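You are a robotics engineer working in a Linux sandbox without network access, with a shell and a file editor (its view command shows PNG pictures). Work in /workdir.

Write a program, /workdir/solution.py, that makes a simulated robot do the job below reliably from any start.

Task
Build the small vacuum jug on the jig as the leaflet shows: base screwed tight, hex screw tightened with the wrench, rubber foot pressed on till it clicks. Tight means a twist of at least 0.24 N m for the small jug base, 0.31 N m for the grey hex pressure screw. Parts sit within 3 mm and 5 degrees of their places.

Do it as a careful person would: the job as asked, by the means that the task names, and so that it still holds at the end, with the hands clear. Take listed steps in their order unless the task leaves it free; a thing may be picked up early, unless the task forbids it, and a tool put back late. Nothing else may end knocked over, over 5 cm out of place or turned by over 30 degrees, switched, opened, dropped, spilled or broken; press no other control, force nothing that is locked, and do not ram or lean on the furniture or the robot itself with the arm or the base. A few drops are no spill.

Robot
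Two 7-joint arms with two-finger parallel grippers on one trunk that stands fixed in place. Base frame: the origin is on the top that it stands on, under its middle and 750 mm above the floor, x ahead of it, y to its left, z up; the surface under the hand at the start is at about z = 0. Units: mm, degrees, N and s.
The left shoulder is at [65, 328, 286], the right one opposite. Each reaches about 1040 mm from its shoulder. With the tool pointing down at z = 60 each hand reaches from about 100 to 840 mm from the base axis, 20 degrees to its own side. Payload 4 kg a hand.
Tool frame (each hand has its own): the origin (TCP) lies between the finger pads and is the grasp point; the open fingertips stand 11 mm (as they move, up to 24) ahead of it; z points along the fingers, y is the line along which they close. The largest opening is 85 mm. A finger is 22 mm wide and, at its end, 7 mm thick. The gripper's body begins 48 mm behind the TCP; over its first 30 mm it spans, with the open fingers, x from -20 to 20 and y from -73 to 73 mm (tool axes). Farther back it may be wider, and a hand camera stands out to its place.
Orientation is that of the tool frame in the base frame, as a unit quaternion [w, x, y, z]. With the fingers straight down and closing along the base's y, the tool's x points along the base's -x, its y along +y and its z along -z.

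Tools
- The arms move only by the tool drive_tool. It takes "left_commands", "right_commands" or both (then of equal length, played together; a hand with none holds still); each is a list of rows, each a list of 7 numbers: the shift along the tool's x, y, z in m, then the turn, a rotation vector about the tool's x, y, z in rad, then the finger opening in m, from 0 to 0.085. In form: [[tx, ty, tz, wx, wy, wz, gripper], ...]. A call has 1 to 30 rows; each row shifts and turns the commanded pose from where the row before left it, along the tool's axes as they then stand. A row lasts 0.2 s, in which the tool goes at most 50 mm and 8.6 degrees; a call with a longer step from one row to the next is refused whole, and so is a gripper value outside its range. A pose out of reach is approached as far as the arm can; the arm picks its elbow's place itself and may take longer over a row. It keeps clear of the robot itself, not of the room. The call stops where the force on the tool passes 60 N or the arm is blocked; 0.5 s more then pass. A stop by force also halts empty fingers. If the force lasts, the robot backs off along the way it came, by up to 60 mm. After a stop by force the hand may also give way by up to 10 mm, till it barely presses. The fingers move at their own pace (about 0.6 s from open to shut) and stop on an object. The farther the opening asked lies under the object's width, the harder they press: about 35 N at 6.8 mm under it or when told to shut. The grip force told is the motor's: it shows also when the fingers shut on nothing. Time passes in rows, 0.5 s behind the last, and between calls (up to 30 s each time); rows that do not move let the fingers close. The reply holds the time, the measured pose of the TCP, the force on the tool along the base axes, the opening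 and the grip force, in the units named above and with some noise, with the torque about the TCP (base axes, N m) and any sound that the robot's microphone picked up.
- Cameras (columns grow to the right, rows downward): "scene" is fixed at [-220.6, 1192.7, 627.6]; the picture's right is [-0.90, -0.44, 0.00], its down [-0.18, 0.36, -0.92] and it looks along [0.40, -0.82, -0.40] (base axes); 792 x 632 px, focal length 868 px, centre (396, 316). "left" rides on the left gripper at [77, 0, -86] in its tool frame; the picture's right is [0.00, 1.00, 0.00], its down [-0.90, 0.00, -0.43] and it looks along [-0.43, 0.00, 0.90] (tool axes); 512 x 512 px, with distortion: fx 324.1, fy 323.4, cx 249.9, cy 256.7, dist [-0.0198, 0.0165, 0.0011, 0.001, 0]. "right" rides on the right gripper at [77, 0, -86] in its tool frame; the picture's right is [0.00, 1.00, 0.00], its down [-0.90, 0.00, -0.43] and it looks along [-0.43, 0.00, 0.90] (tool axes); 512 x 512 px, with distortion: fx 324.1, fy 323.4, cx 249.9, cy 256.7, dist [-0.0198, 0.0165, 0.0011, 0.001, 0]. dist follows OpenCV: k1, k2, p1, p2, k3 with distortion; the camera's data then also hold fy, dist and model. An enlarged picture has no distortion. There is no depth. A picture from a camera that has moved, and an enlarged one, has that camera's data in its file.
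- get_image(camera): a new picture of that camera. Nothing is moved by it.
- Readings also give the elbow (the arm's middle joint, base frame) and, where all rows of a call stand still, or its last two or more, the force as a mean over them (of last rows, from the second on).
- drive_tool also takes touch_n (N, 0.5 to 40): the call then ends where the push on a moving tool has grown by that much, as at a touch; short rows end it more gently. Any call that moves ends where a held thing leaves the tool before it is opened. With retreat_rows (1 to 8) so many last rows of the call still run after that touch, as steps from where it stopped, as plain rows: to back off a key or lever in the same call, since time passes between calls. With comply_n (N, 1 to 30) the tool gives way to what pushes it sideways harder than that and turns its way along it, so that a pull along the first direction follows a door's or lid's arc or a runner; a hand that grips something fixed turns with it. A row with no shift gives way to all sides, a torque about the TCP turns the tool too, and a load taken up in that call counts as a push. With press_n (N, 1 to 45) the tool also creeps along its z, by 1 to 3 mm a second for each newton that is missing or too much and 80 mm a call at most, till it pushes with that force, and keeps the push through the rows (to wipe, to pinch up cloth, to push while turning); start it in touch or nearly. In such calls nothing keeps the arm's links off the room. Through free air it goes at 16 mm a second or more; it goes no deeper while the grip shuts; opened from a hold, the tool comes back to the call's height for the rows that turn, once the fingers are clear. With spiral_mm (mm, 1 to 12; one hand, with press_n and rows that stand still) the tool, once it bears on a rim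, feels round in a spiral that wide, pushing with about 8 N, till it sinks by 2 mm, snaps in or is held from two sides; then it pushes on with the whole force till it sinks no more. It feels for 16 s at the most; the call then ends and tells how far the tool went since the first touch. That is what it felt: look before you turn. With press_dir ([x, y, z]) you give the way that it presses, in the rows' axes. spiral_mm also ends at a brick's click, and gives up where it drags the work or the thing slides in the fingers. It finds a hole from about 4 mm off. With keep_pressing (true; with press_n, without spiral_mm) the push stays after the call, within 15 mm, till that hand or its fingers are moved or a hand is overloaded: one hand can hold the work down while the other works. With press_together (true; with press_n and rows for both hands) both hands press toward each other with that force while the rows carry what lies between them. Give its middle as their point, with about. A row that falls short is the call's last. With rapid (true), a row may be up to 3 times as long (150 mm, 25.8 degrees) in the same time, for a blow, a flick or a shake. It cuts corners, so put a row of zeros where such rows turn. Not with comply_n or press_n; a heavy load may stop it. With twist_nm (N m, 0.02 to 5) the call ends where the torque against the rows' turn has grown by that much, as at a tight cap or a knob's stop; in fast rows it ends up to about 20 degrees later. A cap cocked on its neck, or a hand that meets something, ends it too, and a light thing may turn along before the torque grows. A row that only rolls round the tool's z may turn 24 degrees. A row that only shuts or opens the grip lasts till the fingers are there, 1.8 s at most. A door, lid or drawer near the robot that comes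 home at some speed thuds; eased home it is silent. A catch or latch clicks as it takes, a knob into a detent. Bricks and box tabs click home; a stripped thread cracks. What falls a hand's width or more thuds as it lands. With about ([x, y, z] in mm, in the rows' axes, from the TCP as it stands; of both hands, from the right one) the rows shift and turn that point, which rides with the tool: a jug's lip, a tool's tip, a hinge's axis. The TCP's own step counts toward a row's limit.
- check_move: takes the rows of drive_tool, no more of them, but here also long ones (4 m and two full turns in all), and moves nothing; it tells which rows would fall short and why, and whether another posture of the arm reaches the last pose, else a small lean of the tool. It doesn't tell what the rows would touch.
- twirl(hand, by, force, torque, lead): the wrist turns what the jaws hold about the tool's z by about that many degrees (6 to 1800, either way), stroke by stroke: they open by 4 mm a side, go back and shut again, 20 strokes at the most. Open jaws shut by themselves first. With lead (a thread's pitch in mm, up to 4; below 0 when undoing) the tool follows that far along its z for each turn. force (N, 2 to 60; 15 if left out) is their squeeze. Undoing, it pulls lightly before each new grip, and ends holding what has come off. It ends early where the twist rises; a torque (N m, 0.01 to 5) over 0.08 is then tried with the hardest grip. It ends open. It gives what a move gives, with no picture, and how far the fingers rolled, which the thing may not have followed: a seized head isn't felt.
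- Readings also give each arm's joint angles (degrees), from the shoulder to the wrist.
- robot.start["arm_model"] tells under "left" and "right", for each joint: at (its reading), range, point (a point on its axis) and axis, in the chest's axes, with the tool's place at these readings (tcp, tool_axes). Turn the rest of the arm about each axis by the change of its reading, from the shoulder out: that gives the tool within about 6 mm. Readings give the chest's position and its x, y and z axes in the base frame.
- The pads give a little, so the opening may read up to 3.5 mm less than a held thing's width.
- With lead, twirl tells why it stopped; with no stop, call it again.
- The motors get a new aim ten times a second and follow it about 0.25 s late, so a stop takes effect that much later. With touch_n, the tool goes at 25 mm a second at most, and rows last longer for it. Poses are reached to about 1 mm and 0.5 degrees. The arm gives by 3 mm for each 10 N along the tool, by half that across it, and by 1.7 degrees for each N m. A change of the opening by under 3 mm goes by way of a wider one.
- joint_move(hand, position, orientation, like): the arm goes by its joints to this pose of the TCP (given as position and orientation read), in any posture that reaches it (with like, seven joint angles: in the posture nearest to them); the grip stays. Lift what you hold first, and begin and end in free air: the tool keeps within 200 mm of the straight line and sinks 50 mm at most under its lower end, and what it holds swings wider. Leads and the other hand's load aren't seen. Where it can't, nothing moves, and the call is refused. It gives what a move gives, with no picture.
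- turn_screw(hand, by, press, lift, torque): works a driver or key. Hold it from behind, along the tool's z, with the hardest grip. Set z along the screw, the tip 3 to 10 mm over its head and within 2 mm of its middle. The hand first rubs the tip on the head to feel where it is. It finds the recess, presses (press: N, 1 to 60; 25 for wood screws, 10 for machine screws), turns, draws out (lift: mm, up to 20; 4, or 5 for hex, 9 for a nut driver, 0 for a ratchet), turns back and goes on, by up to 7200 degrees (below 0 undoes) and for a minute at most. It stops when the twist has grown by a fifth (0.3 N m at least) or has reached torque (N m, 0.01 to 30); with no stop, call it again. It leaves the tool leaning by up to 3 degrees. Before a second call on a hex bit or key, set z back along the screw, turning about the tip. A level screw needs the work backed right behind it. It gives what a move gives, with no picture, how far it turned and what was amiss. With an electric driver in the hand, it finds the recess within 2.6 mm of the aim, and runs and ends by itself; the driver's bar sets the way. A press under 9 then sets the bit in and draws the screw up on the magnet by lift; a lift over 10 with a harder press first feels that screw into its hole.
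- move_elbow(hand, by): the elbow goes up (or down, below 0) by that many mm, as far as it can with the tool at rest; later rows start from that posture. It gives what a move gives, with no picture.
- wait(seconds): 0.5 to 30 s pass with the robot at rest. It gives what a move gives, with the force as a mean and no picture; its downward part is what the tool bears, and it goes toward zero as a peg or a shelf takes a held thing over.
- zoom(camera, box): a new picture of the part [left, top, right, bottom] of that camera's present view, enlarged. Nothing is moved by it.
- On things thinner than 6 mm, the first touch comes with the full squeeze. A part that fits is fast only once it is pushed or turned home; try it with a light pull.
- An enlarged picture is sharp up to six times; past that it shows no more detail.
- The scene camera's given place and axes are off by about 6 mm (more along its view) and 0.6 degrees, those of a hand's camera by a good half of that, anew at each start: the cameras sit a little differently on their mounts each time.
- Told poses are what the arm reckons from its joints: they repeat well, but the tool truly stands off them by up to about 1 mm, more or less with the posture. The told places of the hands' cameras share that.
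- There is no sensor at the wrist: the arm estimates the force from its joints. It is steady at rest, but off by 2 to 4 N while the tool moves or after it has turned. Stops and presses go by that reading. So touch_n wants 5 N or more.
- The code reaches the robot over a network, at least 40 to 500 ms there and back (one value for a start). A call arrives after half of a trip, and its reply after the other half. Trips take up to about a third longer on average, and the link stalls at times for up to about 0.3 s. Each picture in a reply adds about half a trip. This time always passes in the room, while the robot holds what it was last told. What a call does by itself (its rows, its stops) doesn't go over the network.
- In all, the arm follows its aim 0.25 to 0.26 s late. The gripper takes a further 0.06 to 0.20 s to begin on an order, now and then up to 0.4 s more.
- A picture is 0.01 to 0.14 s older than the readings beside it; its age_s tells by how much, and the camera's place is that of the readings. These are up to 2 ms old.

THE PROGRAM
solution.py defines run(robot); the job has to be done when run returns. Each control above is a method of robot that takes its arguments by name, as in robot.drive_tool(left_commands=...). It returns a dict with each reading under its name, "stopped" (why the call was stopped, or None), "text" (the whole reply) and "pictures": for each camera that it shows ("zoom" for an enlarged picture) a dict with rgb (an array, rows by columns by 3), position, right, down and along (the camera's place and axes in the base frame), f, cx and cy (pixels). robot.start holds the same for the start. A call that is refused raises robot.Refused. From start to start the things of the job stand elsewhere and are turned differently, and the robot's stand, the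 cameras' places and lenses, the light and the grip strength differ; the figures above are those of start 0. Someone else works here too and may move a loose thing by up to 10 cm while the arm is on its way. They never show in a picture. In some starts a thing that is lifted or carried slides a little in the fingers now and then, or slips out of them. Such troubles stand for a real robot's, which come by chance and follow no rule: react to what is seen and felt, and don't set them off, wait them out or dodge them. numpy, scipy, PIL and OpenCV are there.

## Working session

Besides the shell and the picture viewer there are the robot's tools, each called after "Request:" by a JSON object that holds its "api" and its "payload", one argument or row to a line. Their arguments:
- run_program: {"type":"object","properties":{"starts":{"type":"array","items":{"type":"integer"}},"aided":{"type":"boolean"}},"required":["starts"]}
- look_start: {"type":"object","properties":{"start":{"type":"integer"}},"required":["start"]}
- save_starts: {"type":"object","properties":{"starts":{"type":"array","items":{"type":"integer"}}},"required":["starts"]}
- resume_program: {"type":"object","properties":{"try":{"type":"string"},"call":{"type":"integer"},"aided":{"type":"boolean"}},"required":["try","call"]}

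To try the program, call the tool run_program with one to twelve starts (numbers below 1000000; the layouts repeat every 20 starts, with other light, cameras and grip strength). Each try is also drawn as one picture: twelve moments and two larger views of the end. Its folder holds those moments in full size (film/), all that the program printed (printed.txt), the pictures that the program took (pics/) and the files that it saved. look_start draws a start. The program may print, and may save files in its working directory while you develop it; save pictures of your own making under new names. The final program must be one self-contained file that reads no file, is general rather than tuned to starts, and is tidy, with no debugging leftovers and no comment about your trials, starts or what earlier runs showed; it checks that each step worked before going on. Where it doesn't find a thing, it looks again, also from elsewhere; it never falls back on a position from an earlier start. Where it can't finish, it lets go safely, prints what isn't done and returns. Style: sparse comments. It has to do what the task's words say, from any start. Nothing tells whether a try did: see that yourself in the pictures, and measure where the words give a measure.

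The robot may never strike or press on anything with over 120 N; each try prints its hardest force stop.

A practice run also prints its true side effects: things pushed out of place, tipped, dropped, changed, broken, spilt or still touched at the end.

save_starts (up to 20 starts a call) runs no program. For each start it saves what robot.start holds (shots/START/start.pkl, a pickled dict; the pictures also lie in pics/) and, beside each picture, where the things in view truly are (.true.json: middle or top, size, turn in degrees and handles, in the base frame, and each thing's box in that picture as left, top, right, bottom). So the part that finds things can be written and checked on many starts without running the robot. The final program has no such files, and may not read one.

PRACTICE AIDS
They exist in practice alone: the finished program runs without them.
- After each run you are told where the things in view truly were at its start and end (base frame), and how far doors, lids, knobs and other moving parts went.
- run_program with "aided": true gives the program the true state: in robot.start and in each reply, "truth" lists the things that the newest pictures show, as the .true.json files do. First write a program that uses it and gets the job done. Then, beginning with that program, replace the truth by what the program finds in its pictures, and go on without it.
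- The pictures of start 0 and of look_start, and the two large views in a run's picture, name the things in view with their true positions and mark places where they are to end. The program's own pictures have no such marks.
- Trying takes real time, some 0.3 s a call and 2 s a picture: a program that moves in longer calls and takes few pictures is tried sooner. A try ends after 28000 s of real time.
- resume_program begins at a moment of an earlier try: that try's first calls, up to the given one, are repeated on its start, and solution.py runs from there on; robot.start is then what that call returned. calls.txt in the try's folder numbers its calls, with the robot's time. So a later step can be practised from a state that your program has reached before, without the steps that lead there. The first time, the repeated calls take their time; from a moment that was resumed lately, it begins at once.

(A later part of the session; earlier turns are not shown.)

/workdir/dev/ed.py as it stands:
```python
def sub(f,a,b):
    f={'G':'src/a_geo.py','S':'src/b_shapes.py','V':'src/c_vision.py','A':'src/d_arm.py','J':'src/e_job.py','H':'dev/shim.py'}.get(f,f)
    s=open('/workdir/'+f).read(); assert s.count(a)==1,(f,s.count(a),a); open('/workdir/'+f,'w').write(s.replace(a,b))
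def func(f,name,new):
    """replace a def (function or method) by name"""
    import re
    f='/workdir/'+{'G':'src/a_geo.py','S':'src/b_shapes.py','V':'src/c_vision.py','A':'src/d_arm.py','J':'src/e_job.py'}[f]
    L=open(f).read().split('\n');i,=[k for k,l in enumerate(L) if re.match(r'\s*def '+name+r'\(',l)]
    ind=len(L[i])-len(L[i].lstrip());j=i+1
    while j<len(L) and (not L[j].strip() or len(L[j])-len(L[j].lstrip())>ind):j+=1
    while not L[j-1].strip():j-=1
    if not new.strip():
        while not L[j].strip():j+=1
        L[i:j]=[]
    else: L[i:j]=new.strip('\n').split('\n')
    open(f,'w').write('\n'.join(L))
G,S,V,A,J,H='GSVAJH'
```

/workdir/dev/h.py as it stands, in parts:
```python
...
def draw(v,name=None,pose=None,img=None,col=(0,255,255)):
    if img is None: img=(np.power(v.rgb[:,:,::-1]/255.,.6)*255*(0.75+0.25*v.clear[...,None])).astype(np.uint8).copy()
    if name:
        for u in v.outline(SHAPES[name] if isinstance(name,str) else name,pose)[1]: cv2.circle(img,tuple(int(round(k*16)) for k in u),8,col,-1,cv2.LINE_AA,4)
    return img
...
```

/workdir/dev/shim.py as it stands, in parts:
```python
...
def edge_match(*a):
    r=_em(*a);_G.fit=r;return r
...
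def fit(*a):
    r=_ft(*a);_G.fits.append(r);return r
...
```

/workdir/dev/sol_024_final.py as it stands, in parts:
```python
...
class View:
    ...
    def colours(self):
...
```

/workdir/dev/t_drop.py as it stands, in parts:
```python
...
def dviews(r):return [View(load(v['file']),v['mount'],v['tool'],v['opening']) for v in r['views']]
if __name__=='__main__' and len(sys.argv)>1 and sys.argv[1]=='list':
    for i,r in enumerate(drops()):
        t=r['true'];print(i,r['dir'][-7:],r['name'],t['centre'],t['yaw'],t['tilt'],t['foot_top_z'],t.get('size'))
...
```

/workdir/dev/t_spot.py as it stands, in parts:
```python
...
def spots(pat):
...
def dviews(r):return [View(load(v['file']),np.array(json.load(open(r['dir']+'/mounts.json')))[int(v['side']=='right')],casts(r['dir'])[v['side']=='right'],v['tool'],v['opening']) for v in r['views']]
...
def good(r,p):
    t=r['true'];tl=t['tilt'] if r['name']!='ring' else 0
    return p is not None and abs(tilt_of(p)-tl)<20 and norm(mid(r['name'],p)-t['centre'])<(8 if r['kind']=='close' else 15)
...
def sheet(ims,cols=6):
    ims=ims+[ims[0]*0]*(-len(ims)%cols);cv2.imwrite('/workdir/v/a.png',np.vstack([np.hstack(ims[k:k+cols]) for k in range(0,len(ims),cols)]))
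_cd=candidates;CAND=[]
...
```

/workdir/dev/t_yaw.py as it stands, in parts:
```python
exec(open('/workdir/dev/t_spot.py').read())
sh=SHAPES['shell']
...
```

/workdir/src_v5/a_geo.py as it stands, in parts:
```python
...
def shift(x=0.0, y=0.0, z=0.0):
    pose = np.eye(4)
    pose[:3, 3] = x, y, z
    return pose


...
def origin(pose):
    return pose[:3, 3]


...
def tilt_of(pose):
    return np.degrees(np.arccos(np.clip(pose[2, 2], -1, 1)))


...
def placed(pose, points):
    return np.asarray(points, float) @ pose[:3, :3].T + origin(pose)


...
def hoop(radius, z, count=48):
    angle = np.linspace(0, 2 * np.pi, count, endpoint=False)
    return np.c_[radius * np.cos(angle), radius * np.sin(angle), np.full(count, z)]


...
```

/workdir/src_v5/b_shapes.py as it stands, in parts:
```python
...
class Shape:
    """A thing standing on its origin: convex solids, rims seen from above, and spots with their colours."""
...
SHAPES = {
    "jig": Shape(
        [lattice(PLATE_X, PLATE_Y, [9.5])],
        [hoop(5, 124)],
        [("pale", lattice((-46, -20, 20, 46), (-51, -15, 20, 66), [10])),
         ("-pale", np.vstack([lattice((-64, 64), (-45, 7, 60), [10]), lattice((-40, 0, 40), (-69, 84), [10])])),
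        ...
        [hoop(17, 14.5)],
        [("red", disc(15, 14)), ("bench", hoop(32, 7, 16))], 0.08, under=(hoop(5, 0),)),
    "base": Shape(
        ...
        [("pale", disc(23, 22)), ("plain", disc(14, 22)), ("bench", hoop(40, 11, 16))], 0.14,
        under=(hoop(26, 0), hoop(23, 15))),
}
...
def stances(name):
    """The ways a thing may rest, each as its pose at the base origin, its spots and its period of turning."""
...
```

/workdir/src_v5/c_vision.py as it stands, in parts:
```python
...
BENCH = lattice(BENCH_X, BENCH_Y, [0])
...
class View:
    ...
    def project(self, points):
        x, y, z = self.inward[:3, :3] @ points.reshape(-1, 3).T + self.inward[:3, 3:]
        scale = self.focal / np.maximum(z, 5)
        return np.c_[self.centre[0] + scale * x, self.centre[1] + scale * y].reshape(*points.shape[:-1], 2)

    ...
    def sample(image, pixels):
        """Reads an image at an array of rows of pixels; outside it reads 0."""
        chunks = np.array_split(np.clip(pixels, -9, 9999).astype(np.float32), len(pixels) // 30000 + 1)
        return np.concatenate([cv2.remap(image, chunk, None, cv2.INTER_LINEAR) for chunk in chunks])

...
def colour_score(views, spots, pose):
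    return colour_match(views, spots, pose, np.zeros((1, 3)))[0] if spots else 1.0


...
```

Request:
{"api": "run_program", "payload": {
  "starts": [260,261,262,263,264,265,266,267,268,269,270,271],
  "aided": true
}}

```text
start 260: the program ran to its end; ended at 1070 s after 494 calls; force stops 0; side effects: none; picture: runs/046_start260/film.png
truly, at the start (base frame, mm): small jug shell middle [295.0, 240.0, 53.0], turned 17.0 degrees; small seal ring middle [385.0, 486.0, 37.0], turned -90.0 degrees; small glass liner middle [378.0, 275.0, 29.0], turned -174.0 degrees; red rubber cushion middle [485.0, 370.0, 7.0], turned 145.0 degrees; small jug base middle [294.0, -4.0, 38.0], turned -98.0 degrees; grey hex pressure screw middle [272.0, -88.0, 11.0], turned 160.0 degrees; grey rubber foot middle [398.0, -298.0, 11.0], turned -42.0 degrees; bench socket wrench middle [448.0, -107.0, 36.0], turned -91.0 degrees; leaflet middle [593.0, 79.0, 133.0], turned -89.0 degrees; box of cushions middle [655.0, 610.0, 30.0], turned -85.0 degrees
truly, at the end (base frame, mm): small jug shell middle [325.0, 152.0, 63.0], turned -92.0 degrees; small seal ring middle [324.0, 140.0, 26.0], turned -165.0 degrees; small glass liner middle [325.0, 140.0, 95.0], turned 142.0 degrees; red rubber cushion middle [324.0, 140.0, 159.0], turned 100.0 degrees; small jug base middle [324.0, 140.0, 144.0], turned -81.0 degrees; grey rubber foot middle [324.0, 140.0, 185.0], turned 18.0 degrees
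The jug is built.
elbow 484 cpu 89 ['h0', 'via liner 90>90', 'search liner', 'via liner 90>0', 'slide liner [  2   0   2 -88]', 'slide liner [0 0 3 0]', 'moved base 77', 'search base', 'slide wrench [0 0 7 0]', 'slide wrench [0 1 4 0]'] b-3 b13 b37 b66 s-3 w5 w1 w8 w124 w56

start 261: the program ran to its end; ended at 1188 s after 605 calls; force stops 0; side effects: none; picture: runs/046_start261/film.png
truly, at the start (base frame, mm): small jug shell middle [379.0, 82.0, 53.0], turned 41.0 degrees; small seal ring middle [385.0, 286.0, 37.0], turned -90.0 degrees; small glass liner middle [498.0, 293.0, 66.0], turned 16.0 degrees; red rubber cushion middle [291.0, 266.0, 7.0], turned 124.0 degrees; small jug base middle [181.0, -60.0, 38.0], turned 53.0 degrees; grey hex pressure screw middle [299.0, -450.0, 11.0], turned 169.0 degrees; grey rubber foot middle [170.0, -334.0, 11.0], turned 17.0 degrees; bench socket wrench middle [401.0, -274.0, 36.0], turned -119.0 degrees; leaflet middle [609.0, -134.0, 133.0], turned -87.0 degrees; box of rubber feet middle [645.0, -520.0, 35.0], turned -94.0 degrees; box of cushions middle [655.0, 410.0, 30.0], turned -85.0 degrees
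truly, at the end (base frame, mm): small jug shell middle [325.0, -48.0, 63.0], turned -92.0 degrees; small seal ring middle [325.0, -60.0, 26.0], turned -130.0 degrees; small glass liner middle [324.0, -60.0, 95.0], turned -49.0 degrees; red rubber cushion middle [325.0, -60.0, 159.0], turned 97.0 degrees; small jug base middle [324.0, -60.0, 144.0], turned 32.0 degrees; grey rubber foot middle [324.0, -60.0, 185.0], turned -22.0 degrees; bench socket wrench middle [403.0, -275.0, 36.0], turned -119.0 degrees
Trying again: a part slipped out of the fingers.
The jug is built.
elbow 434 cpu 95 ['moved shell 28', 'moved shell 16', 'moved shell 49', 'search shell', 'h-1', 'search ring', 'slide base [   0 -104  195  103]', 'search base', 'via base 102>102', 'moved base 12', 'search base', 'via base 102>0'] b10 b2 b31 b71 b83 s-6 w0 w-1 w15 w35 w77 w64

start 262: the program ran to its end; ended at 982 s after 477 calls; force stops 0; side effects: none; picture: runs/046_start262/film.png
truly, at the start (base frame, mm): small jug shell middle [235.0, 137.0, 53.0], turned 23.0 degrees; small seal ring middle [385.0, 386.0, 37.0], turned -90.0 degrees; small glass liner middle [273.0, 329.0, 66.0], turned 13.0 degrees; red rubber cushion middle [487.0, 422.0, 7.0], turned -5.0 degrees; small jug base middle [307.0, -104.0, 38.0], turned -171.0 degrees; grey hex pressure screw middle [393.0, -67.0, 11.0], turned 4.0 degrees; leaflet middle [563.0, 112.0, 133.0], turned -96.0 degrees; bench socket wrench middle [407.0, -263.0, 36.0], turned -70.0 degrees; box of cushions middle [655.0, 510.0, 30.0], turned -85.0 degrees
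truly, at the end (base frame, mm): small jug shell middle [324.0, 52.0, 63.0], turned -92.0 degrees; small seal ring middle [324.0, 40.0, 26.0], turned -160.0 degrees; small glass liner middle [324.0, 40.0, 95.0], turned -12.0 degrees; red rubber cushion middle [324.0, 41.0, 159.0], turned -71.0 degrees; small jug base middle [324.0, 40.0, 144.0], turned -175.0 degrees; grey rubber foot middle [324.0, 39.0, 185.0], turned -120.0 degrees; bench socket wrench middle [408.0, -264.0, 36.0], turned -70.0 degrees
The jug is built.
elbow 482 cpu 44 ['h0'] b0 b-9 b22 b50 b64 s1 w-3 w9 w-3 w59 w138

start 263: the program ran to its end; ended at 952 s after 443 calls; force stops 0; side effects: none; picture: runs/046_start263/film.png
truly, at the start (base frame, mm): small jug shell middle [253.0, 354.0, 53.0], turned -90.0 degrees; small seal ring middle [385.0, 286.0, 37.0], turned -90.0 degrees; small glass liner middle [211.0, 210.0, 66.0], turned 41.0 degrees; red rubber cushion middle [272.0, 120.0, 7.0], turned -142.0 degrees; small jug base middle [162.0, -69.0, 38.0], turned 111.0 degrees; grey hex pressure screw middle [235.0, -334.0, 11.0], turned -90.0 degrees; grey rubber foot middle [136.0, -214.0, 11.0], turned -34.0 degrees; leaflet middle [553.0, -28.0, 133.0], turned -91.0 degrees; bench socket wrench middle [369.0, -277.0, 36.0], turned -108.0 degrees
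truly, at the end (base frame, mm): small jug shell middle [325.0, -49.0, 63.0], turned -92.0 degrees; small seal ring middle [324.0, -60.0, 26.0], turned -131.0 degrees; small glass liner middle [324.0, -60.0, 95.0], turned 18.0 degrees; red rubber cushion middle [324.0, -60.0, 159.0], turned -167.0 degrees; small jug base middle [324.0, -60.0, 144.0], turned 89.0 degrees; grey rubber foot middle [324.0, -61.0, 185.0], turned -33.0 degrees; bench socket wrench middle [369.0, -278.0, 36.0], turned -108.0 degrees
The jug is built.
elbow 480 cpu 45 ['h1'] b4 b-4 b34 b72 s0 w2 w13 w11 w69 w139

start 264: the program ran to its end; ended at 901 s after 466 calls; force stops 0; side effects: none; picture: runs/046_start264/film.png
truly, at the start (base frame, mm): small jug shell middle [69.0, 197.0, 53.0], turned 111.0 degrees; small seal ring middle [335.0, 336.0, 37.0], turned -90.0 degrees; small glass liner middle [366.0, -169.0, 66.0], turned -135.0 degrees; red rubber cushion middle [338.0, 151.0, 7.0], turned -83.0 degrees; small jug base middle [128.0, 2.0, 38.0], turned 41.0 degrees; grey hex pressure screw middle [163.0, -271.0, 11.0], turned -172.0 degrees; grey rubber foot middle [332.0, -464.0, 11.0], turned -140.0 degrees; leaflet middle [569.0, -10.0, 133.0], turned -90.0 degrees; bench socket wrench middle [241.0, -232.0, 36.0], turned -83.0 degrees; box of rubber feet middle [595.0, -470.0, 35.0], turned -94.0 degrees
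truly, at the end (base frame, mm): small jug shell middle [275.0, 2.0, 63.0], turned -92.0 degrees; small seal ring middle [274.0, -10.0, 26.0], turned 174.0 degrees; small glass liner middle [275.0, -10.0, 95.0], turned -119.0 degrees; red rubber cushion middle [275.0, -10.0, 159.0], turned -110.0 degrees; small jug base middle [274.0, -10.0, 144.0], turned 59.0 degrees; grey rubber foot middle [275.0, -10.0, 185.0], turned -59.0 degrees; bench socket wrench middle [241.0, -232.0, 36.0], turned -83.0 degrees; box of rubber feet middle [595.0, -470.0, 35.0], turned -94.0 degrees
The jug is built.
elbow 492 cpu 39 ['h1'] b0 b17 b38 b70 s8 w0 w0 w11 w68 w65

start 265: the program ran to its end; ended at 1013 s after 519 calls; force stops 0; side effects: none; picture: runs/046_start265/film.png
truly, at the start (base frame, mm): small jug shell middle [152.0, 97.0, 53.0], turned 150.0 degrees; small seal ring middle [385.0, 286.0, 37.0], turned -90.0 degrees; small glass liner middle [358.0, 112.0, 66.0], turned 72.0 degrees; red rubber cushion middle [217.0, 1.0, 7.0], turned 174.0 degrees; small jug base middle [201.0, -240.0, 38.0], turned 109.0 degrees; grey hex pressure screw middle [198.0, -445.0, 11.0], turned -151.0 degrees; grey rubber foot middle [199.0, -86.0, 11.0], turned -27.0 degrees; bench socket wrench middle [334.0, -274.0, 36.0], turned -98.0 degrees; leaflet middle [566.0, -76.0, 133.0], turned -85.0 degrees; box of rubber feet middle [645.0, -520.0, 35.0], turned -94.0 degrees
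truly, at the end (base frame, mm): small jug shell middle [325.0, -48.0, 63.0], turned -92.0 degrees; small seal ring middle [324.0, -60.0, 26.0], turned -146.0 degrees; small glass liner middle [324.0, -60.0, 95.0], turned 45.0 degrees; red rubber cushion middle [324.0, -60.0, 159.0], turned 144.0 degrees; small jug base middle [324.0, -60.0, 144.0], turned 132.0 degrees; grey rubber foot middle [324.0, -60.0, 185.0], turned -47.0 degrees; bench socket wrench middle [334.0, -274.0, 36.0], turned -98.0 degrees
The jug is built.
elbow 503 cpu 63 ['moved shell 79', 'search shell', 'h-0', 'slide ring [ 0  1 -4 -1]', 'slide liner [0 1 3 0]', 'slide wrench [-1  0  4  0]'] b-3 b-8 b26 b79 b85 s0 w-2 w-6 w3 w36 w89 w154

start 266: the program ran to its end; ended at 2193 s after 1086 calls; force stops 0; side effects: none; picture: runs/046_start266/film.png
truly, at the start (base frame, mm): small jug shell middle [382.0, 119.0, 53.0], turned 134.0 degrees; small seal ring middle [385.0, 286.0, 37.0], turned -90.0 degrees; small glass liner middle [139.0, 192.0, 66.0], turned 174.0 degrees; red rubber cushion middle [207.0, 82.0, 7.0], turned -155.0 degrees; small jug base middle [321.0, -310.0, 38.0], turned -109.0 degrees; grey hex pressure screw middle [318.0, -204.0, 11.0], turned -98.0 degrees; grey rubber foot middle [274.0, -429.0, 11.0], turned -151.0 degrees; leaflet middle [596.0, 43.0, 133.0], turned -95.0 degrees; bench socket wrench middle [442.0, -311.0, 36.0], turned -108.0 degrees; box of rubber feet middle [645.0, -520.0, 35.0], turned -94.0 degrees
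truly, at the end (base frame, mm): small jug shell middle [325.0, -48.0, 63.0], turned -92.0 degrees; small seal ring middle [324.0, -60.0, 26.0], turned -146.0 degrees; small jug base middle [324.0, -60.0, 144.0], turned -65.0 degrees; grey hex pressure screw middle [324.0, -60.0, 178.0], turned -146.0 degrees; grey rubber foot middle [212.0, -196.0, 11.0], turned -132.0 degrees; bench socket wrench middle [443.0, -310.0, 36.0], turned -108.0 degrees
Trying again: a part slipped out of the fingers.
Trying again: the foot is nowhere to be seen.
Trying again: the foot is nowhere to be seen.
Trying again: the foot is nowhere to be seen.
Trying again: the foot is nowhere to be seen.
Stopped: the foot is nowhere to be seen. Not done: foot on the base, foot pressed home, wrench put back.
elbow 482 cpu 245 ['slide shell [ 3  0  0 -7]', 'h-2', 'moved screw 60', 'moved screw 13', 'search screw', 'slide screw [ 0  1  4 -1]', 'slide foot [-38 -15 236 180]'] b10 b2 b81 b64 s5 w-5 w9 w0 w92 w69

start 267: the program ran to its end; ended at 813 s after 417 calls; force stops 0; side effects: none; picture: runs/046_start267/film.png
truly, at the start (base frame, mm): small jug shell middle [343.0, 201.0, 53.0], turned 121.0 degrees; small seal ring middle [385.0, 386.0, 37.0], turned -90.0 degrees; small glass liner middle [444.0, 71.0, 66.0], turned 47.0 degrees; red rubber cushion middle [196.0, 150.0, 7.0], turned -81.0 degrees; small jug base middle [234.0, -144.0, 38.0], turned -139.0 degrees; grey hex pressure screw middle [243.0, -4.0, 11.0], turned -93.0 degrees; grey rubber foot middle [242.0, -286.0, 11.0], turned -64.0 degrees; leaflet middle [615.0, 47.0, 133.0], turned -90.0 degrees; bench socket wrench middle [408.0, -245.0, 36.0], turned -79.0 degrees
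truly, at the end (base frame, mm): small jug shell middle [324.0, 52.0, 63.0], turned -92.0 degrees; small seal ring middle [324.0, 40.0, 26.0], turned -131.0 degrees; small glass liner middle [324.0, 40.0, 95.0], turned 24.0 degrees; small jug base middle [324.0, 40.0, 144.0], turned -121.0 degrees; grey rubber foot middle [324.0, 40.0, 185.0], turned -46.0 degrees; bench socket wrench middle [408.0, -243.0, 36.0], turned -79.0 degrees
The jug is built.
elbow 462 cpu 41 ['h0', 'slide wrench [-1  0  4  1]'] b8 b5 b65 b122 s1 w13 w-4 w18 w117 w80

start 268: the program ran to its end; ended at 953 s after 483 calls; force stops 0; side effects: none; picture: runs/046_start268/film.png
truly, at the start (base frame, mm): small jug shell middle [495.0, 329.0, 53.0], turned -63.0 degrees; small seal ring middle [385.0, 286.0, 37.0], turned -90.0 degrees; small glass liner middle [122.0, 234.0, 66.0], turned 30.0 degrees; red rubber cushion middle [293.0, 106.0, 7.0], turned -144.0 degrees; small jug base middle [432.0, -67.0, 38.0], turned 121.0 degrees; grey hex pressure screw middle [291.0, -339.0, 11.0], turned -25.0 degrees; grey rubber foot middle [299.0, -487.0, 11.0], turned 104.0 degrees; bench socket wrench middle [446.0, -321.0, 36.0], turned -96.0 degrees; leaflet middle [594.0, 1.0, 133.0], turned -90.0 degrees
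truly, at the end (base frame, mm): small jug shell middle [324.0, -48.0, 63.0], turned -92.0 degrees; small seal ring middle [324.0, -60.0, 26.0], turned -130.0 degrees; red rubber cushion middle [324.0, -60.0, 159.0], turned -172.0 degrees; small jug base middle [324.0, -60.0, 144.0], turned 137.0 degrees; grey rubber foot middle [324.0, -60.0, 185.0], turned -175.0 degrees; bench socket wrench middle [448.0, -321.0, 36.0], turned -96.0 degrees
Trying again: a part slipped out of the fingers.
The jug is built.
elbow 484 cpu 54 ['h1', 'slide wrench [ 0 -2 37  0]', 'search wrench', 'slide foot [-1  0 -3  0]'] b6 b6 b36 b71 s3 w2 w1 w2 w25 w86 w96

start 269: the program ran to its end; ended at 951 s after 476 calls; force stops 0; side effects: none; picture: runs/046_start269/film.png
truly, at the start (base frame, mm): small jug shell middle [182.0, 56.0, 53.0], turned -112.0 degrees; small seal ring middle [335.0, 436.0, 37.0], turned -90.0 degrees; small glass liner middle [271.0, 273.0, 66.0], turned 143.0 degrees; red rubber cushion middle [394.0, 140.0, 7.0], turned -52.0 degrees; small jug base middle [137.0, 240.0, 38.0], turned -94.0 degrees; grey hex pressure screw middle [378.0, 40.0, 11.0], turned 169.0 degrees; grey rubber foot middle [246.0, -278.0, 11.0], turned -81.0 degrees; bench socket wrench middle [394.0, -117.0, 36.0], turned -101.0 degrees; leaflet middle [561.0, 108.0, 133.0], turned -90.0 degrees; box of cushions middle [605.0, 560.0, 30.0], turned -85.0 degrees
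truly, at the end (base frame, mm): small jug shell middle [274.0, 102.0, 63.0], turned -92.0 degrees; small seal ring middle [274.0, 90.0, 26.0], turned -152.0 degrees; small glass liner middle [275.0, 89.0, 95.0], turned 116.0 degrees; red rubber cushion middle [275.0, 89.0, 159.0], turned -81.0 degrees; small jug base middle [274.0, 90.0, 144.0], turned -98.0 degrees; grey hex pressure screw middle [274.0, 90.0, 178.0], turned 115.0 degrees; grey rubber foot middle [274.0, 90.0, 185.0], turned -65.0 degrees
Trying again: a part slipped out of the fingers.
The jug is built.
elbow 470 cpu 50 ['h2', 'search foot'] b0 b-6 b42 b105 s2 w8 w2 w16 w18 w70 w56

start 270: the program ran to its end; ended at 930 s after 450 calls; force stops 0; side effects: none; picture: runs/046_start270/film.png
truly, at the start (base frame, mm): small jug shell middle [446.0, 32.0, 53.0], turned -120.0 degrees; small seal ring middle [385.0, 286.0, 37.0], turned -90.0 degrees; small glass liner middle [498.0, 289.0, 66.0], turned 91.0 degrees; red rubber cushion middle [221.0, 108.0, 7.0], turned -96.0 degrees; small jug base middle [448.0, -120.0, 38.0], turned 149.0 degrees; grey hex pressure screw middle [276.0, -446.0, 11.0], turned 68.0 degrees; bench socket wrench middle [357.0, -342.0, 36.0], turned -87.0 degrees; leaflet middle [619.0, -60.0, 133.0], turned -90.0 degrees; box of rubber feet middle [645.0, -520.0, 35.0], turned -94.0 degrees
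truly, at the end (base frame, mm): small jug shell middle [324.0, -48.0, 63.0], turned -92.0 degrees; small seal ring middle [324.0, -60.0, 26.0], turned -122.0 degrees; small glass liner middle [324.0, -60.0, 95.0], turned 27.0 degrees; red rubber cushion middle [325.0, -60.0, 159.0], turned -123.0 degrees; small jug base middle [324.0, -60.0, 144.0], turned 167.0 degrees; grey rubber foot middle [324.0, -60.0, 185.0], turned -31.0 degrees; bench socket wrench middle [357.0, -341.0, 36.0], turned -87.0 degrees
The jug is built.
elbow 483 cpu 39 ['h1'] b-1 b9 b59 b82 s18 w22 w6 w-1 w63 w146

start 271: the program ran to its end; ended at 856 s after 455 calls; force stops 0; side effects: none; picture: runs/046_start271/film.png
truly, at the start (base frame, mm): small jug shell middle [100.0, 107.0, 53.0], turned -12.0 degrees; small seal ring middle [385.0, 286.0, 37.0], turned -90.0 degrees; small glass liner middle [456.0, 404.0, 66.0], turned -34.0 degrees; red rubber cushion middle [361.0, 104.0, 7.0], turned -105.0 degrees; small jug base middle [155.0, -143.0, 38.0], turned 47.0 degrees; grey hex pressure screw middle [194.0, -386.0, 11.0], turned -156.0 degrees; grey rubber foot middle [411.0, -123.0, 11.0], turned 169.0 degrees; leaflet middle [586.0, -40.0, 133.0], turned -84.0 degrees; bench socket wrench middle [398.0, -305.0, 36.0], turned -100.0 degrees
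truly, at the end (base frame, mm): small jug shell middle [324.0, -48.0, 63.0], turned -92.0 degrees; small seal ring middle [325.0, -60.0, 26.0], turned -126.0 degrees; small glass liner middle [324.0, -60.0, 95.0], turned -120.0 degrees; red rubber cushion middle [324.0, -60.0, 159.0], turned -134.0 degrees; small jug base middle [324.0, -60.0, 144.0], turned 65.0 degrees; grey rubber foot middle [324.0, -60.0, 185.0], turned -151.0 degrees; bench socket wrench middle [399.0, -305.0, 36.0], turned -100.0 degrees
The jug is built.
elbow 512 cpu 42 ['h2'] b0 b5 b45 b91 s2 w6 w8 w-6 w42 w58
```

```bash
cd /workdir; sed -n '/plan foot/,$p' runs/046_start266/log.txt | cut -c1-210 | head -24; grep "spot foot" runs/046_start266/log.txt | head -1; cat dev/t_spot.py | head -30;  sed -n '/plan foot/,$p' runs/046_start269/log.txt | cut -c1-210 | head -12
```

```text
[444 919s]   plan foot 4.8 right pick [-25.8 291.6  22.9  -4.2  10.0] place [ 41.0 425.2 196.9 -31.1  10.0] [326.4 -60.5 174.0] y39.9 t0
[448 934s]  sight foot True 0.29 [ 275.2 -429.2    0.0] y0.0 t0 d [ 0.4 -0.0  0.0  0.0] Tfoo[274, -429, 11] y-151 t0 z0 z# 58
[451 941s]  took foot op 57.7 [-22  29   5 135  -6  27   2] Tfoo[274, -429, 37] y-151 t0 z26
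[451 941s] picked foot op 57.7 gf 33.0 [-22  29   5 135  -6  27   2]
[453 946s]   SLIDE foot [-37.6 -14.6 235.9 180.0] tool [ 290.5 -213.5  248.6]
[453 946s]   ! ['heard: thud', 'r14: the held thing left the tool'] [290.5, -213.5, 248.6] F [-2.0, 0.7, -0.7] Mz -0.09 op 48.3 Tfoo[212, -196, 11] y-132 t180 z0
[453 946s]  EXC drive  Lost('a part slipped out of the fingers') 
[453 946s] EXC reach  Lost('a part slipped out of the fingers') 
[455 949s] freed
[462 957s]   spot foot 340 [ 213.2 -199.0   21.8] y0.0 t180 ['15t180', '9t0', '8t90', '8t90'] Tfoo[212, -196, 11] y-132 t180 z0 # 11
[469 968s]   spot foot 35 None ['9t0', '5t180', '2t90', '1t90'] Tfoo[212, -196, 11] y-132 t180 z0 # 12
[475 980s]   spot foot 35 None ['4t90', '4t90', '4t90', '3t90'] Tfoo[212, -196, 11] y-132 t180 z0 # 13
[506 1041s]   spot foot inf [ 214.7 -196.1   21.8] y0.0 t180 ['17t180', '9t90', '9t90', '9t90'] Tfoo[212, -196, 11] y-132 t180 z0 # 14
[514 1060s]   spot foot 35 None ['7t90', '6t90', '5t90', '5t90'] Tfoo[212, -196, 11] y-132 t180 z0 # 15
[520 1071s]   spot foot 35 None ['3t90', '3t90', '3t90', '2t90'] Tfoo[212, -196, 11] y-132 t180 z0 # 16
[527 1083s]   spot foot 35 None ['4t90', '4t90', '4t90', '4t90'] Tfoo[212, -196, 11] y-132 t180 z0 # 17
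[533 1095s]   spot foot 35 None ['4t90', '4t90', '3t90', '3t90'] Tfoo[212, -196, 11] y-132 t180 z0 # 18
[569 1164s]   spot foot inf [ 214.8 -195.6   21.8] y0.0 t180 ['17t180', '8t0', '8t90', '7t90'] Tfoo[212, -196, 11] y-132 t180 z0 # 19
[577 1192s]   spot foot 35 None ['5t90', '5t90', '5t90', '5t90'] Tfoo[212, -196, 11] y-132 t180 z0 # 20
[584 1206s]   spot foot 35 None ['6t90', '5t90', '5t90', '5t90'] Tfoo[212, -196, 11] y-132 t180 z0 # 21
[584 1206s]  EXC search ('foot',) Trouble('the foot is nowhere to be seen') 
[584 1206s] EXC pick ('foot',) Trouble('the foot is nowhere to be seen') 
[584 1206s] freed
[591 1218s]   spot foot 340 [ 215.0 -195.9   21.8] y0.0 t180 ['16t180', '10t0', '5t90', '5t180'] Tfoo[212, -196, 11] y-132 t180 z0 # 22
[46 108s] spot foot inf [ 274.8 -429.1    0.0] y0.0 t0 ['37t0'] Tfoo[274, -429, 11] y-151 t0 z0 # 4
exec(open('/workdir/dev/h.py').read())
def spots(pat):
    out=[]
    for d in sorted(glob.glob(f'/workdir/runs/{pat}/spots.pkl')):
        dd=os.path.dirname(d);fs=sorted(glob.glob(dd+'/pics/*zoom.png'),key=lambda f:int(os.path.basename(f).split('_')[0]))
        for i,r in enumerate(pickle.load(open(d,'rb'))):
            r['id']=dd.split('/')[-1].replace('_start','/')+f'#{i}';r['dir']=dd
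            if max(v['zoom'] for v in r['views'])>=len(fs):continue
            for v in r['views']:v['file']=fs[v['zoom']]
            r['kind']='survey' if not r['a'] else 'close' if r['a'][1]<100 else 'local' if r['a'][1]<1000 else 'global'
            out.append(r)
    return out
def dviews(r):return [View(load(v['file']),np.array(json.load(open(r['dir']+'/mounts.json')))[int(v['side']=='right')],casts(r['dir'])[v['side']=='right'],v['tool'],v['opening']) for v in r['views']]
def mid(n,p):return placed(p,[0,11*(n=='shell'),PARTS[n].height/2])
def good(r,p):
    t=r['true'];tl=t['tilt'] if r['name']!='ring' else 0
    return p is not None and abs(tilt_of(p)-tl)<20 and norm(mid(r['name'],p)-t['centre'])<(8 if r['kind']=='close' else 15)
def crop(r,V,p=None,txt=''):
    c=np.array(r['true']['centre'],float)
    best=max(V,key=lambda v:-norm(v.project(c)-[256,200])-1000*(1-v.sample(v.clear,v.project(c)[None,None])[0,0]))
    u=best.project(c);h=best.focal*(max(r['true']['size'])*.6+20)/placed(best.inward,c)[2]
    im=draw(best);M=np.array([[128/h,0,128-u[0]*128/h],[0,128/h,128-u[1]*128/h]]);im=cv2.warpAffine(im,M,(256,256),flags=cv2.INTER_CUBIC)
    if p is not None:
        for q in best.outline(SHAPES[r['name']],p)[1]:cv2.circle(im,tuple(int(k*16) for k in M@np.r_[q,1]),10,(0,255,255),-1,cv2.LINE_AA,4)
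    cv2.putText(im,r['id'][1:]+' '+txt,(4,18),0,.55,(0,255,255),1);return im
def sheet(ims,cols=6):
    ims=ims+[ims[0]*0]*(-len(ims)%cols);cv2.imwrite('/workdir/v/a.png',np.vstack([np.hstack(ims[k:k+cols]) for k in range(0,len(ims),cols)]))
_cd=candidates;CAND=[]
def candidates(*a):
    c=list(_cd(*a));CAND.extend(c);CAND.sort(key=lambda p:-p[0]);return c
[413 822s]   plan foot 5.6 left pick [-73.1 636.3  21.3  -1.9   0.0] place [-48.2 323.1 195.3  -6.7   0.0] [275.4  89.2 174.0] y20.1 t0
[418 836s]  sight foot True 0.42 [ 246.6 -279.0    0.0] y0.0 t0 d [ 1.6 -0.2  0.0  0.0] Tfoo[246, -278, 11] y-81 t0 z0 z# 52
[421 843s]   EXC drive  Lost('a part slipped out of the fingers') 
[421 843s]  EXC take ('foot',) Lost('a part slipped out of the fingers') 
[421 843s] EXC pick ('foot',) Lost('a part slipped out of the fingers') 
[423 845s] freed
[433 863s]   spot foot 340 [ 245.0 -279.1    0.0] y0.0 t0 ['39t0', '24t180', '8t90', '8t90'] Tfoo[246, -278, 11] y-86 t0 z0 # 9
[440 874s]   spot foot 35 [ 245.4 -279.0    0.0] y0.0 t0 ['22t0', '6t180', '3t90', '3t90'] Tfoo[246, -278, 11] y-86 t0 z0 # 10
[440 874s]   plan foot 5.6 left pick [-73.1 636.6  21.3  -1.9   0.0] place [-48.2 323.1 195.3  -6.7   0.0] [275.4  89.2 174.0] y20.1 t0
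[447 899s]  sight foot True 0.44 [ 246.9 -279.5    0.0] y0.0 t0 d [ 1.5 -0.5  0.0  0.0] Tfoo[246, -278, 11] y-86 t0 z0 z# 59
[450 906s]  took foot op 57.6 [ 61  62 -29  58  28  66 -13] Tfoo[247, -278, 36] y-86 t0 z25
[450 906s] picked foot op 57.6 gf 38.0 [ 61  62 -29  58  28  66 -13]
```

```bash
cd /workdir && cat > dev/t_one.py <<'EOF'
exec(open('/workdir/dev/t_spot.py').read().split("\nif __name__")[0].split("CAND.sort(key=lambda p:-p[0]);return c")[0]+"CAND.sort(key=lambda p:-p[0]);return c\n")
r=spots(sys.argv[1])[int(sys.argv[2])];V=dviews(r);n=r['name'];print(r['true'])
ims=[]
near=r['a'][0];pl=BENCH[norm((BENCH-near)[:,:2],axis=1)<35]
for st in stances(n):
    c=sorted(_cd(V,n,pl,st),key=lambda p:-p[0])
    if not c:continue
    s,p=c[0];print(f'{s:.2f}',origin(p),tilt_of(p),'colour',[[round(float(colour_score([v],[q],p)*1.4),2) for q in st[1]] for v in V],'edges',[round(edge_match([v],SHAPES[n],p,np.diag([.1,.1,0,0,0,0])[:2])[1],2) for v in V])
    if abs(tilt_of(p)-r['true']['tilt'])<20: ims=[cv2.resize(draw(v,n,p),(400,400)) for v in V]+[cv2.resize((np.dstack([v.colours['dark'],v.colours['bench'],v.colours['pale']])*255).astype(np.uint8),(400,400)) for v in V]
sheet(ims,3)
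EOF
python3 dev/t_one.py 046_start266 12
```

```text
{'name': 'grey rubber foot', 'centre': [212.0, -196.0, 11.0], 'size': [58.0, 58.0, 22.0], 'yaw': -132.0, 'tilt': 180, 'foot_top_z': [0.0, 22.0]}
0.09 [ 212.83 -196.39    0.  ] 0.0 colour [[0.56, 0.77, 1.0], [0.53, 1.0, 1.0], [0.54, 0.83, 1.0]] edges [0.22, 0.23, 0.21]
0.01 [ 222.87 -206.55   29.  ] 90.0 colour [[0.67, 0.52], [0.64, 0.52], [0.51, 0.65]] edges [0.08, 0.01, 0.05]
0.05 [ 214.21 -195.65   21.8 ] 180.0 colour [[0.88, 0.93], [0.78, 0.96], [0.78, 0.94]] edges [0.06, 0.11, 0.05]
```

View /workdir/v/a.png

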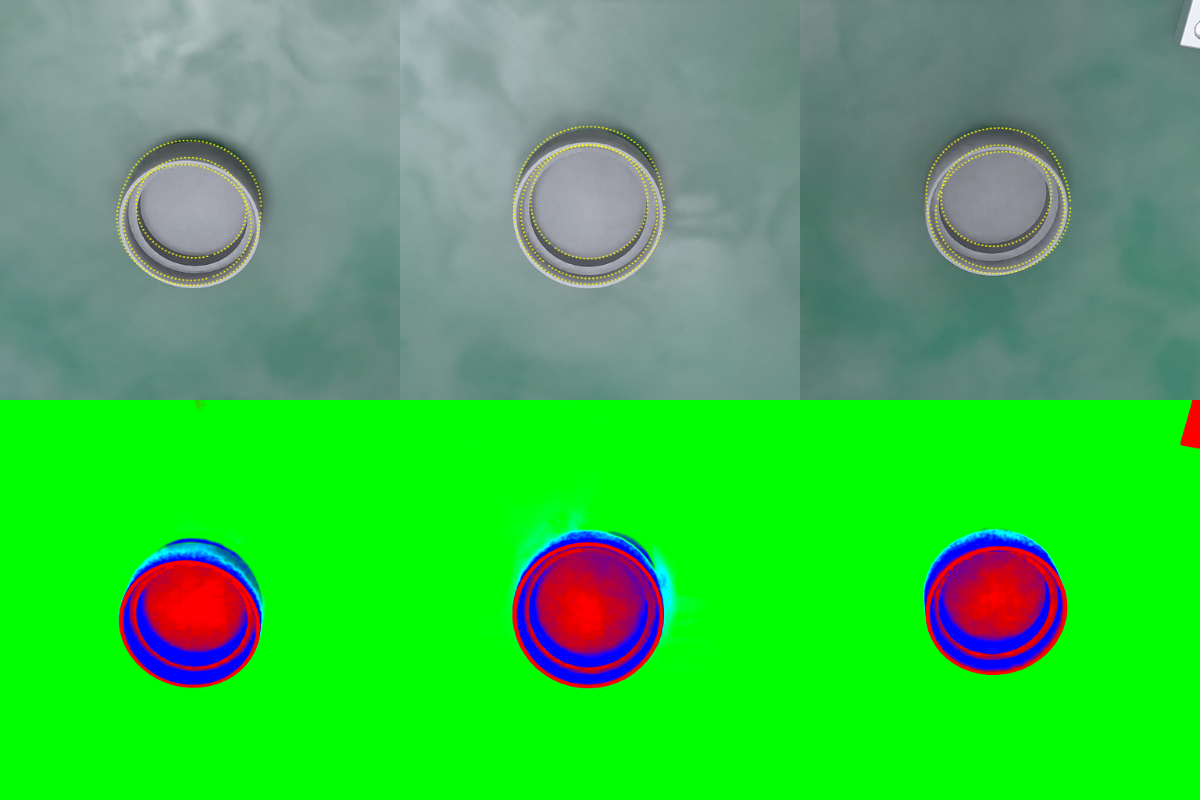

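```bash
cd /workdir && cat > dev/t_rims.py <<'EOF'
exec(open('/workdir/dev/t_spot.py').read().split("CAND.sort(key=lambda p:-p[0]);return c")[0]+"CAND.sort(key=lambda p:-p[0]);return c\n")
A=[r for r in spots('0[34][0-9]_*') if r['kind']=='close' and r['true'] and r['true']['tilt']>175 and norm((np.array(r['true']['centre'])-r['a'][0])[:2])<20]
print([(r['id'],r['name']) for r in A])
ims=[]
for n,R,H in(('foot',31,24),('cushion',24,17),('base',38,77),('screw',18,24)):
    M=0;k=0
    for r in [r for r in A if r['name']==n][:8]:
        V=dviews(r);rest=stances(n)[-1][0];p=shift(*r['true']['centre'][:2])@rest
        p,s=fit(V,Shape(SHAPES[n].solids,[],[]),p,np.diag([2.5,2.5,0,0,0,0])[:2])
        rs=np.arange(2,R,.25);zs=np.arange(-2,H,.5);a=np.linspace(0,2*np.pi,60,endpoint=False)
        for v in V:
            gx,gy=[cv2.Sobel(v.soft,cv2.CV_32F,*d,ksize=1) for d in((1,0),(0,1))];g=((gx**2+gy**2).sum(2)/4)**.75;g=g/(g+12)
            P=np.stack(np.broadcast_arrays(rs[None,:,None]*np.cos(a),rs[None,:,None]*np.sin(a),zs[:,None,None]),-1)
            M=M+v.sample(g,v.project(placed(p,P.reshape(-1,3)).reshape(-1,60,3))).mean(1).reshape(len(zs),len(rs));k+=1
    if not k:continue
    M/=k
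    from scipy.ndimage import maximum_filter
    pk=np.argwhere((M==maximum_filter(M,(9,5)))&(M>.12));print(n,k,[(float(rs[j]),float(zs[i]),round(float(M[i,j]),2)) for i,j in sorted(pk,key=lambda q:-M[tuple(q)])[:9]])
EOF
python3 dev/t_rims.py
```

```text
[('043/317#10', 'cushion'), ('043/9#10', 'cushion'), ('044/314#12', 'ring'), ('045/322#10', 'cushion'), ('045/322#12', 'cushion'), ('046/266#12', 'foot'), ('046/266#23', 'foot'), ('046/266#33', 'foot'), ('046/266#43', 'foot'), ('046/266#53', 'foot')]
foot 15 [(28.5, -0.5, 0.92), (27.25, 0.0, 0.88), (26.0, 8.0, 0.79), (23.0, 9.0, 0.76), (22.5, 17.5, 0.72), (28.75, 20.5, 0.64), (26.75, 16.5, 0.59), (30.75, 18.0, 0.58), (22.0, 0.5, 0.44)]
cushion 12 [(21.5, 0.5, 0.87), (4.5, 4.5, 0.79), (6.5, 2.5, 0.63), (2.0, -2.0, 0.57), (22.25, 7.5, 0.57), (4.5, -2.0, 0.53), (6.25, 8.5, 0.41), (6.5, 14.5, 0.36)]
```

```bash
cd /workdir && cat > dev/t_st.py <<'EOF'
# scores per stance for close/local spots of one part: t_st.py name pattern kinds max
exec(open('/workdir/dev/t_spot.py').read().split("CAND.sort(key=lambda p:-p[0]);return c")[0]+"CAND.sort(key=lambda p:-p[0]);return c\n")
A=[r for r in spots(sys.argv[2]) if r['name'] in sys.argv[1].split(',') and r['kind'] in sys.argv[3] and r['true'] and (r['kind']!='close' or norm((np.array(r['true']['centre'])-r['a'][0])[:2])<25)]
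seen=set()
for r in A:
    n=r['name'];key=(r['dir'],n,r['kind'],tuple(r['true']['centre']))
    if key in seen or r['true']['centre'][2]>90:continue
    seen.add(key)
    try:V=dviews(r)
    except Exception as e:continue
    pl=BENCH[norm((BENCH-r['true']['centre'])[:,:2],axis=1)<35];out=[]
    for st in stances(n):
        c=sorted(_cd(V,n,pl,st),key=lambda p:-p[0])
        if c:out.append((c[0][0],f"{100*c[0][0]:.0f}t{tilt_of(c[0][1]):.0f}"+'*'*good(r,c[0][1])))
    print(r['id'],n,r['kind'],r['true']['tilt'],f"need {70*SHAPES[n].least:.0f}:",*[o[1] for o in sorted(out)[::-1][:3]],flush=True)
EOF
python3 - <<'EOF'
import sys;sys.path.insert(0,'dev')
from ed import *
sub(S,"under=(hoop(26, 0), hoop(23, 15))","under=(hoop(28.5, -0.3), hoop(27.2, 0), hoop(23, 9))")
sub(S,"under=(hoop(5, 0),)","under=(hoop(21.5, 0), hoop(4.5, 4.5))")
EOF
(timeout 500 python3 dev/t_st.py foot,cushion '0[234][0-9]_*' close,local > v/o1.txt 2>&1 &  timeout 500 python3 dev/t_st.py screw,base,ring '0[234][0-9]_*' close > v/o2.txt 2>&1; wait); cat v/o1.txt v/o2.txt | cut -c1-90
```

```text
Traceback (most recent call last):
  File "/workdir/dev/t_st.py", line 14, in <module>
    if c:out.append((c[0][0],f"{100*c[0][0]:.0f}t{tilt_of(c[0][1]):.0f}"+'*'*good(r,c[0][1
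                                                                         ~~~^~~~~~~~~~~~~~
TypeError: can't multiply sequence by non-int of type 'numpy.bool'
Traceback (most recent call last):
  File "/workdir/dev/t_st.py", line 14, in <module>
    if c:out.append((c[0][0],f"{100*c[0][0]:.0f}t{tilt_of(c[0][1]):.0f}"+'*'*good(r,c[0][1
                                                                         ~~~^~~~~~~~~~~~~~
TypeError: can't multiply sequence by non-int of type 'numpy.bool'
```

```bash
cd /workdir; grep -n "under=" src/b_shapes.py; sed -i "s/'\*'\*good(r,c\[0\]\[1\])/'*'*bool(good(r,c[0][1]))/" dev/t_st.py; (timeout 500 python3 dev/t_st.py foot,cushion '0[234][0-9]_*' close,local > v/o1.txt 2>&1 &  timeout 500 python3 dev/t_st.py screw,base,ring '0[234][0-9]_*' close > v/o2.txt 2>&1; wait); cat v/o1.txt v/o2.txt | cut -c1-90
```

```text
49:        [("red", disc(15, 14)), ("bench", hoop(32, 7, 16))], 0.08, under=(hoop(21.5, 0), hoop(4.5, 4.5))),
55:        under=(hoop(35.3, 0), hoop(34, 0))),
59:        [("pale", disc(9, 22)), ("bench", hoop(25, 15, 16))], 0.15, 60, under=(hoop(8, 0),)),
65:        0.09, 180, under=(hoop(20, 0), hoop(16, 0, 6))),
70:        under=(hoop(28.5, -0.3), hoop(27.2, 0), hoop(23, 9))),
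025/2#97 foot local 0 need 10: 40t0* 32t180 11t90
025/2#98 foot close 0 need 10: 28t0* 20t180 4t90
Traceback (most recent call last):
  File "/workdir/dev/t_st.py", line 13, in <module>
    c=sorted(_cd(V,n,pl,st),key=lambda p:-p[0])
  File "<string>", line 427, in candidates
  File "<string>", line 325, in colour_match
  File "<string>", line 285, in shows
  File "<string>", line 263, in sample
cv2.error: OpenCV(4.12.0) /io/opencv/modules/imgproc/src/imgwarp.cpp:1703: error: (-215:As

025/2#100 screw close 180 need 10: 21t180* 15t0 10t61
025/2#156 ring close 180 need 7: 35t0*
025/3#99 base close 102 need 6: 19t102* 2t180 1t0
025/3#143 screw close 180 need 10: 21t180* 10t90 9t61
025/3#145 screw close 90 need 10: 24t90* 8t61 5t180
025/3#157 ring close 80 need 7: 3t0 2t0
025/6#102 base close 0 need 6: 10t0* 4t102 2t180
025/6#104 base close 102 need 6: 19t102* 1t180 1t0
025/6#110 screw close 61 need 10: 12t61* 8t90 5t180
025/6#158 ring close 180 need 7: 36t0*
025/7#73 base close 102 need 6: 28t102* 2t0 1t180
025/7#79 screw close 61 need 10: 40t61* 10t90 8t180
025/7#81 screw close 0 need 10: 44t0* 11t61 9t90
025/7#85 ring close 168 need 7: 18t0* 1t0
027/44#18 base close 102 need 6: 23t102* 1t0 1t180
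027/44#20 screw close 180 need 10: 28t180* 17t61 11t0
027/44#22 screw close 90 need 10: 23t90* 8t61 5t0
027/46#18 base close 0 need 6: 11t0* 5t102 2t180
027/46#20 base close 180 need 6: 9t180* 3t102 0t0
027/46#30 screw close 61 need 10: 19t61* 7t0 7t90
027/48#39 base close 102 need 6: 2t102 1t180 1t0
027/48#47 screw close 90 need 10: 23t90* 9t61 5t180
027/48#49 screw close 90 need 10: 23t90* 9t61 5t180
027/57#40 base close 102 need 6: 21t102* 2t0 1t180
027/57#42 base close 102 need 6: 8t102* 2t0 1t180
027/57#44 base close 102 need 6: 22t102* 3t0 2t180
027/57#46 base close 102 need 6: 20t102* 2t0 2t180
027/57#50 base close 102 need 6: 23t102* 2t180 2t0
027/57#52 base close 102 need 6: 21t102* 2t0 2t180
027/57#54 base close 102 need 6: 24t102* 2t180 2t0
027/57#59 screw close 90 need 10: 16t90* 8t0 7t61
027/57#61 screw close 61 need 10: 16t61* 9t90 6t180
028/40#11 base close 0 need 6: 13t0* 4t102 1t180
028/60#11 screw close 0 need 10: 35t0* 10t61 9t90
038/241#12 screw close 0 need 10: 31t0* 12t61 11t180
038/248#10 base close 0 need 6: 19t0* 4t102 2t180
044/312#10 ring close 0 need 7: 42t0*
044/312#12 ring close 0 need 7: 40t0*
044/314#10 ring close 0 need 7: 37t0*
044/314#12 ring close 180 need 7: 38t0*
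044/320#11 ring close 0 need 7: 42t0*
044/7#10 ring close 0 need 7: 42t0*
045/252#10 ring close 0 need 7: 37t0*
045/254#10 base close 0 need 6: 12t0* 4t102 1t180
045/256#11 ring close 0 need 7: 28t0* 3t0
045/256#13 base close 0 need 6: 16t0* 4t102 1t180
045/317#10 base close 0 need 6: 11t0* 4t102 1t180
046/260#13 base close 0 need 6: 13t0* 4t102 1t180
046/261#13 ring close 0 need 7: 27t0* 3t0
046/261#15 base close 103 need 6: 17t102* 2t180 2t0
046/261#17 base close 102 need 6: 28t102* 2t0 1t180
046/266#10 screw close 0 need 10: 48t0* 11t61 9t180
```

```bash
cd /workdir && sed -i "s/if key in seen or r\['true'\]\['centre'\]\[2\]>90:continue/if key in seen or not 0<r['true']['centre'][2]<90 or r['true']['centre'][0]>700:continue/" dev/t_st.py; (timeout 500 python3 dev/t_st.py foot '0[234][0-9]_*' close,local > v/o1.txt 2>&1 &  timeout 500 python3 dev/t_st.py cushion '0[234][0-9]_*' close,local > v/o2.txt 2>&1; wait); cat v/o1.txt v/o2.txt | cut -c1-90
```

```text
025/2#97 foot local 0 need 10: 40t0* 32t180 11t90
025/2#98 foot close 0 need 10: 28t0* 20t180 4t90
025/3#140 foot local 0 need 10: 38t0* 30t180 9t90
025/3#141 foot close 0 need 10: 25t0* 14t180 3t90
025/6#105 foot local 0 need 10: 38t0* 30t180 7t90
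025/6#106 foot close 0 need 10: 16t0* 9t180 4t90
025/6#107 foot local 0 need 10: 41t0* 33t180 8t90
025/6#108 foot close 0 need 10: 18t0* 12t180 3t90
025/7#74 foot local 0 need 10: 42t0* 33t180 9t90
025/7#75 foot close 0 need 10: 28t0* 18t180 3t90
025/7#76 foot local 0 need 10: 42t0* 33t180 9t90
025/7#77 foot close 0 need 10: 29t0* 18t180 3t90
028/69#11 foot local 0 need 10: 39t0* 29t180 7t90
028/69#12 foot close 0 need 10: 13t0* 8t180 3t90
028/69#13 foot local 0 need 10: 34t0* 25t180 8t90
028/69#14 foot close 0 need 10: 11t0* 6t180 3t90
032/69#13 foot local 0 need 10: 41t0* 31t180 8t90
032/69#14 foot close 0 need 10: 17t0* 12t180 3t90
034/223#9 foot local 0 need 10: 40t0* 32t180 11t90
034/223#10 foot close 0 need 10: 28t0* 18t180 3t90
034/223#11 foot local 144 need 10: 6t90 2t180 1t0
034/223#19 foot close 144 need 10: 1t90 1t180 0t0
038/244#9 foot local 0 need 10: 40t0* 30t180 10t90
038/244#10 foot close 0 need 10: 26t0* 16t180 3t90
046/266#11 foot local 180 need 10: 19t180* 9t0 6t90
046/266#12 foot close 180 need 10: 22t180* 9t0 1t90
046/269#9 foot local 0 need 10: 39t0* 30t180 8t90
046/269#10 foot close 0 need 10: 22t0* 14t180 3t90
025/3#150 cushion local 0 need 6: 34t0* 24t180 10t90
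025/3#151 cushion close 0 need 6: 38t0* 11t180 4t90
025/3#152 cushion local 0 need 6: 35t0* 23t180 11t90
025/3#153 cushion close 0 need 6: 39t0* 12t180 4t90
025/6#155 cushion local 180 need 6: 37t180* 17t0 12t90
025/6#156 cushion close 180 need 6: 39t180* 7t0 5t90
025/7#82 cushion local 180 need 6: 39t180* 21t0 14t90
025/7#83 cushion close 180 need 6: 40t180* 6t0 5t90
026/31#9 cushion local 180 need 6: 36t180* 14t90 13t0
026/31#10 cushion close 180 need 6: 41t180* 8t0 4t90
026/31#11 cushion local 0 need 6: 29t0* 22t180 9t90
026/31#12 cushion close 0 need 6: 29t0* 11t180 4t90
028/61#9 cushion local 0 need 6: 35t0* 20t180 9t90
028/61#10 cushion close 0 need 6: 38t0* 9t180 4t90
028/69#9 cushion local 0 need 6: 33t0* 22t180 8t90
028/69#10 cushion close 0 need 6: 24t0* 10t180 4t90
043/317#9 cushion local 180 need 6: 39t180* 13t0 11t90
043/317#10 cushion close 180 need 6: 39t180* 7t0 5t90
043/9#9 cushion local 180 need 6: 34t180* 15t0 12t90
043/9#10 cushion close 180 need 6: 31t180* 6t0 6t90
043/9#11 cushion local 90 need 6: 28t90* 7t0 7t180
043/9#12 cushion close 90 need 6: 26t90* 3t180 3t0
045/322#9 cushion local 180 need 6: 37t180* 16t0 15t90
045/322#10 cushion close 180 need 6: 42t180* 7t0 5t90
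045/322#11 cushion local 180 need 6: 39t180* 12t0 11t90
045/322#12 cushion close 180 need 6: 42t180* 7t0 6t90
045/322#13 cushion local 88 need 6: 33t90* 8t180 4t0
045/322#14 cushion close 88 need 6: 29t90* 4t180 2t0
```

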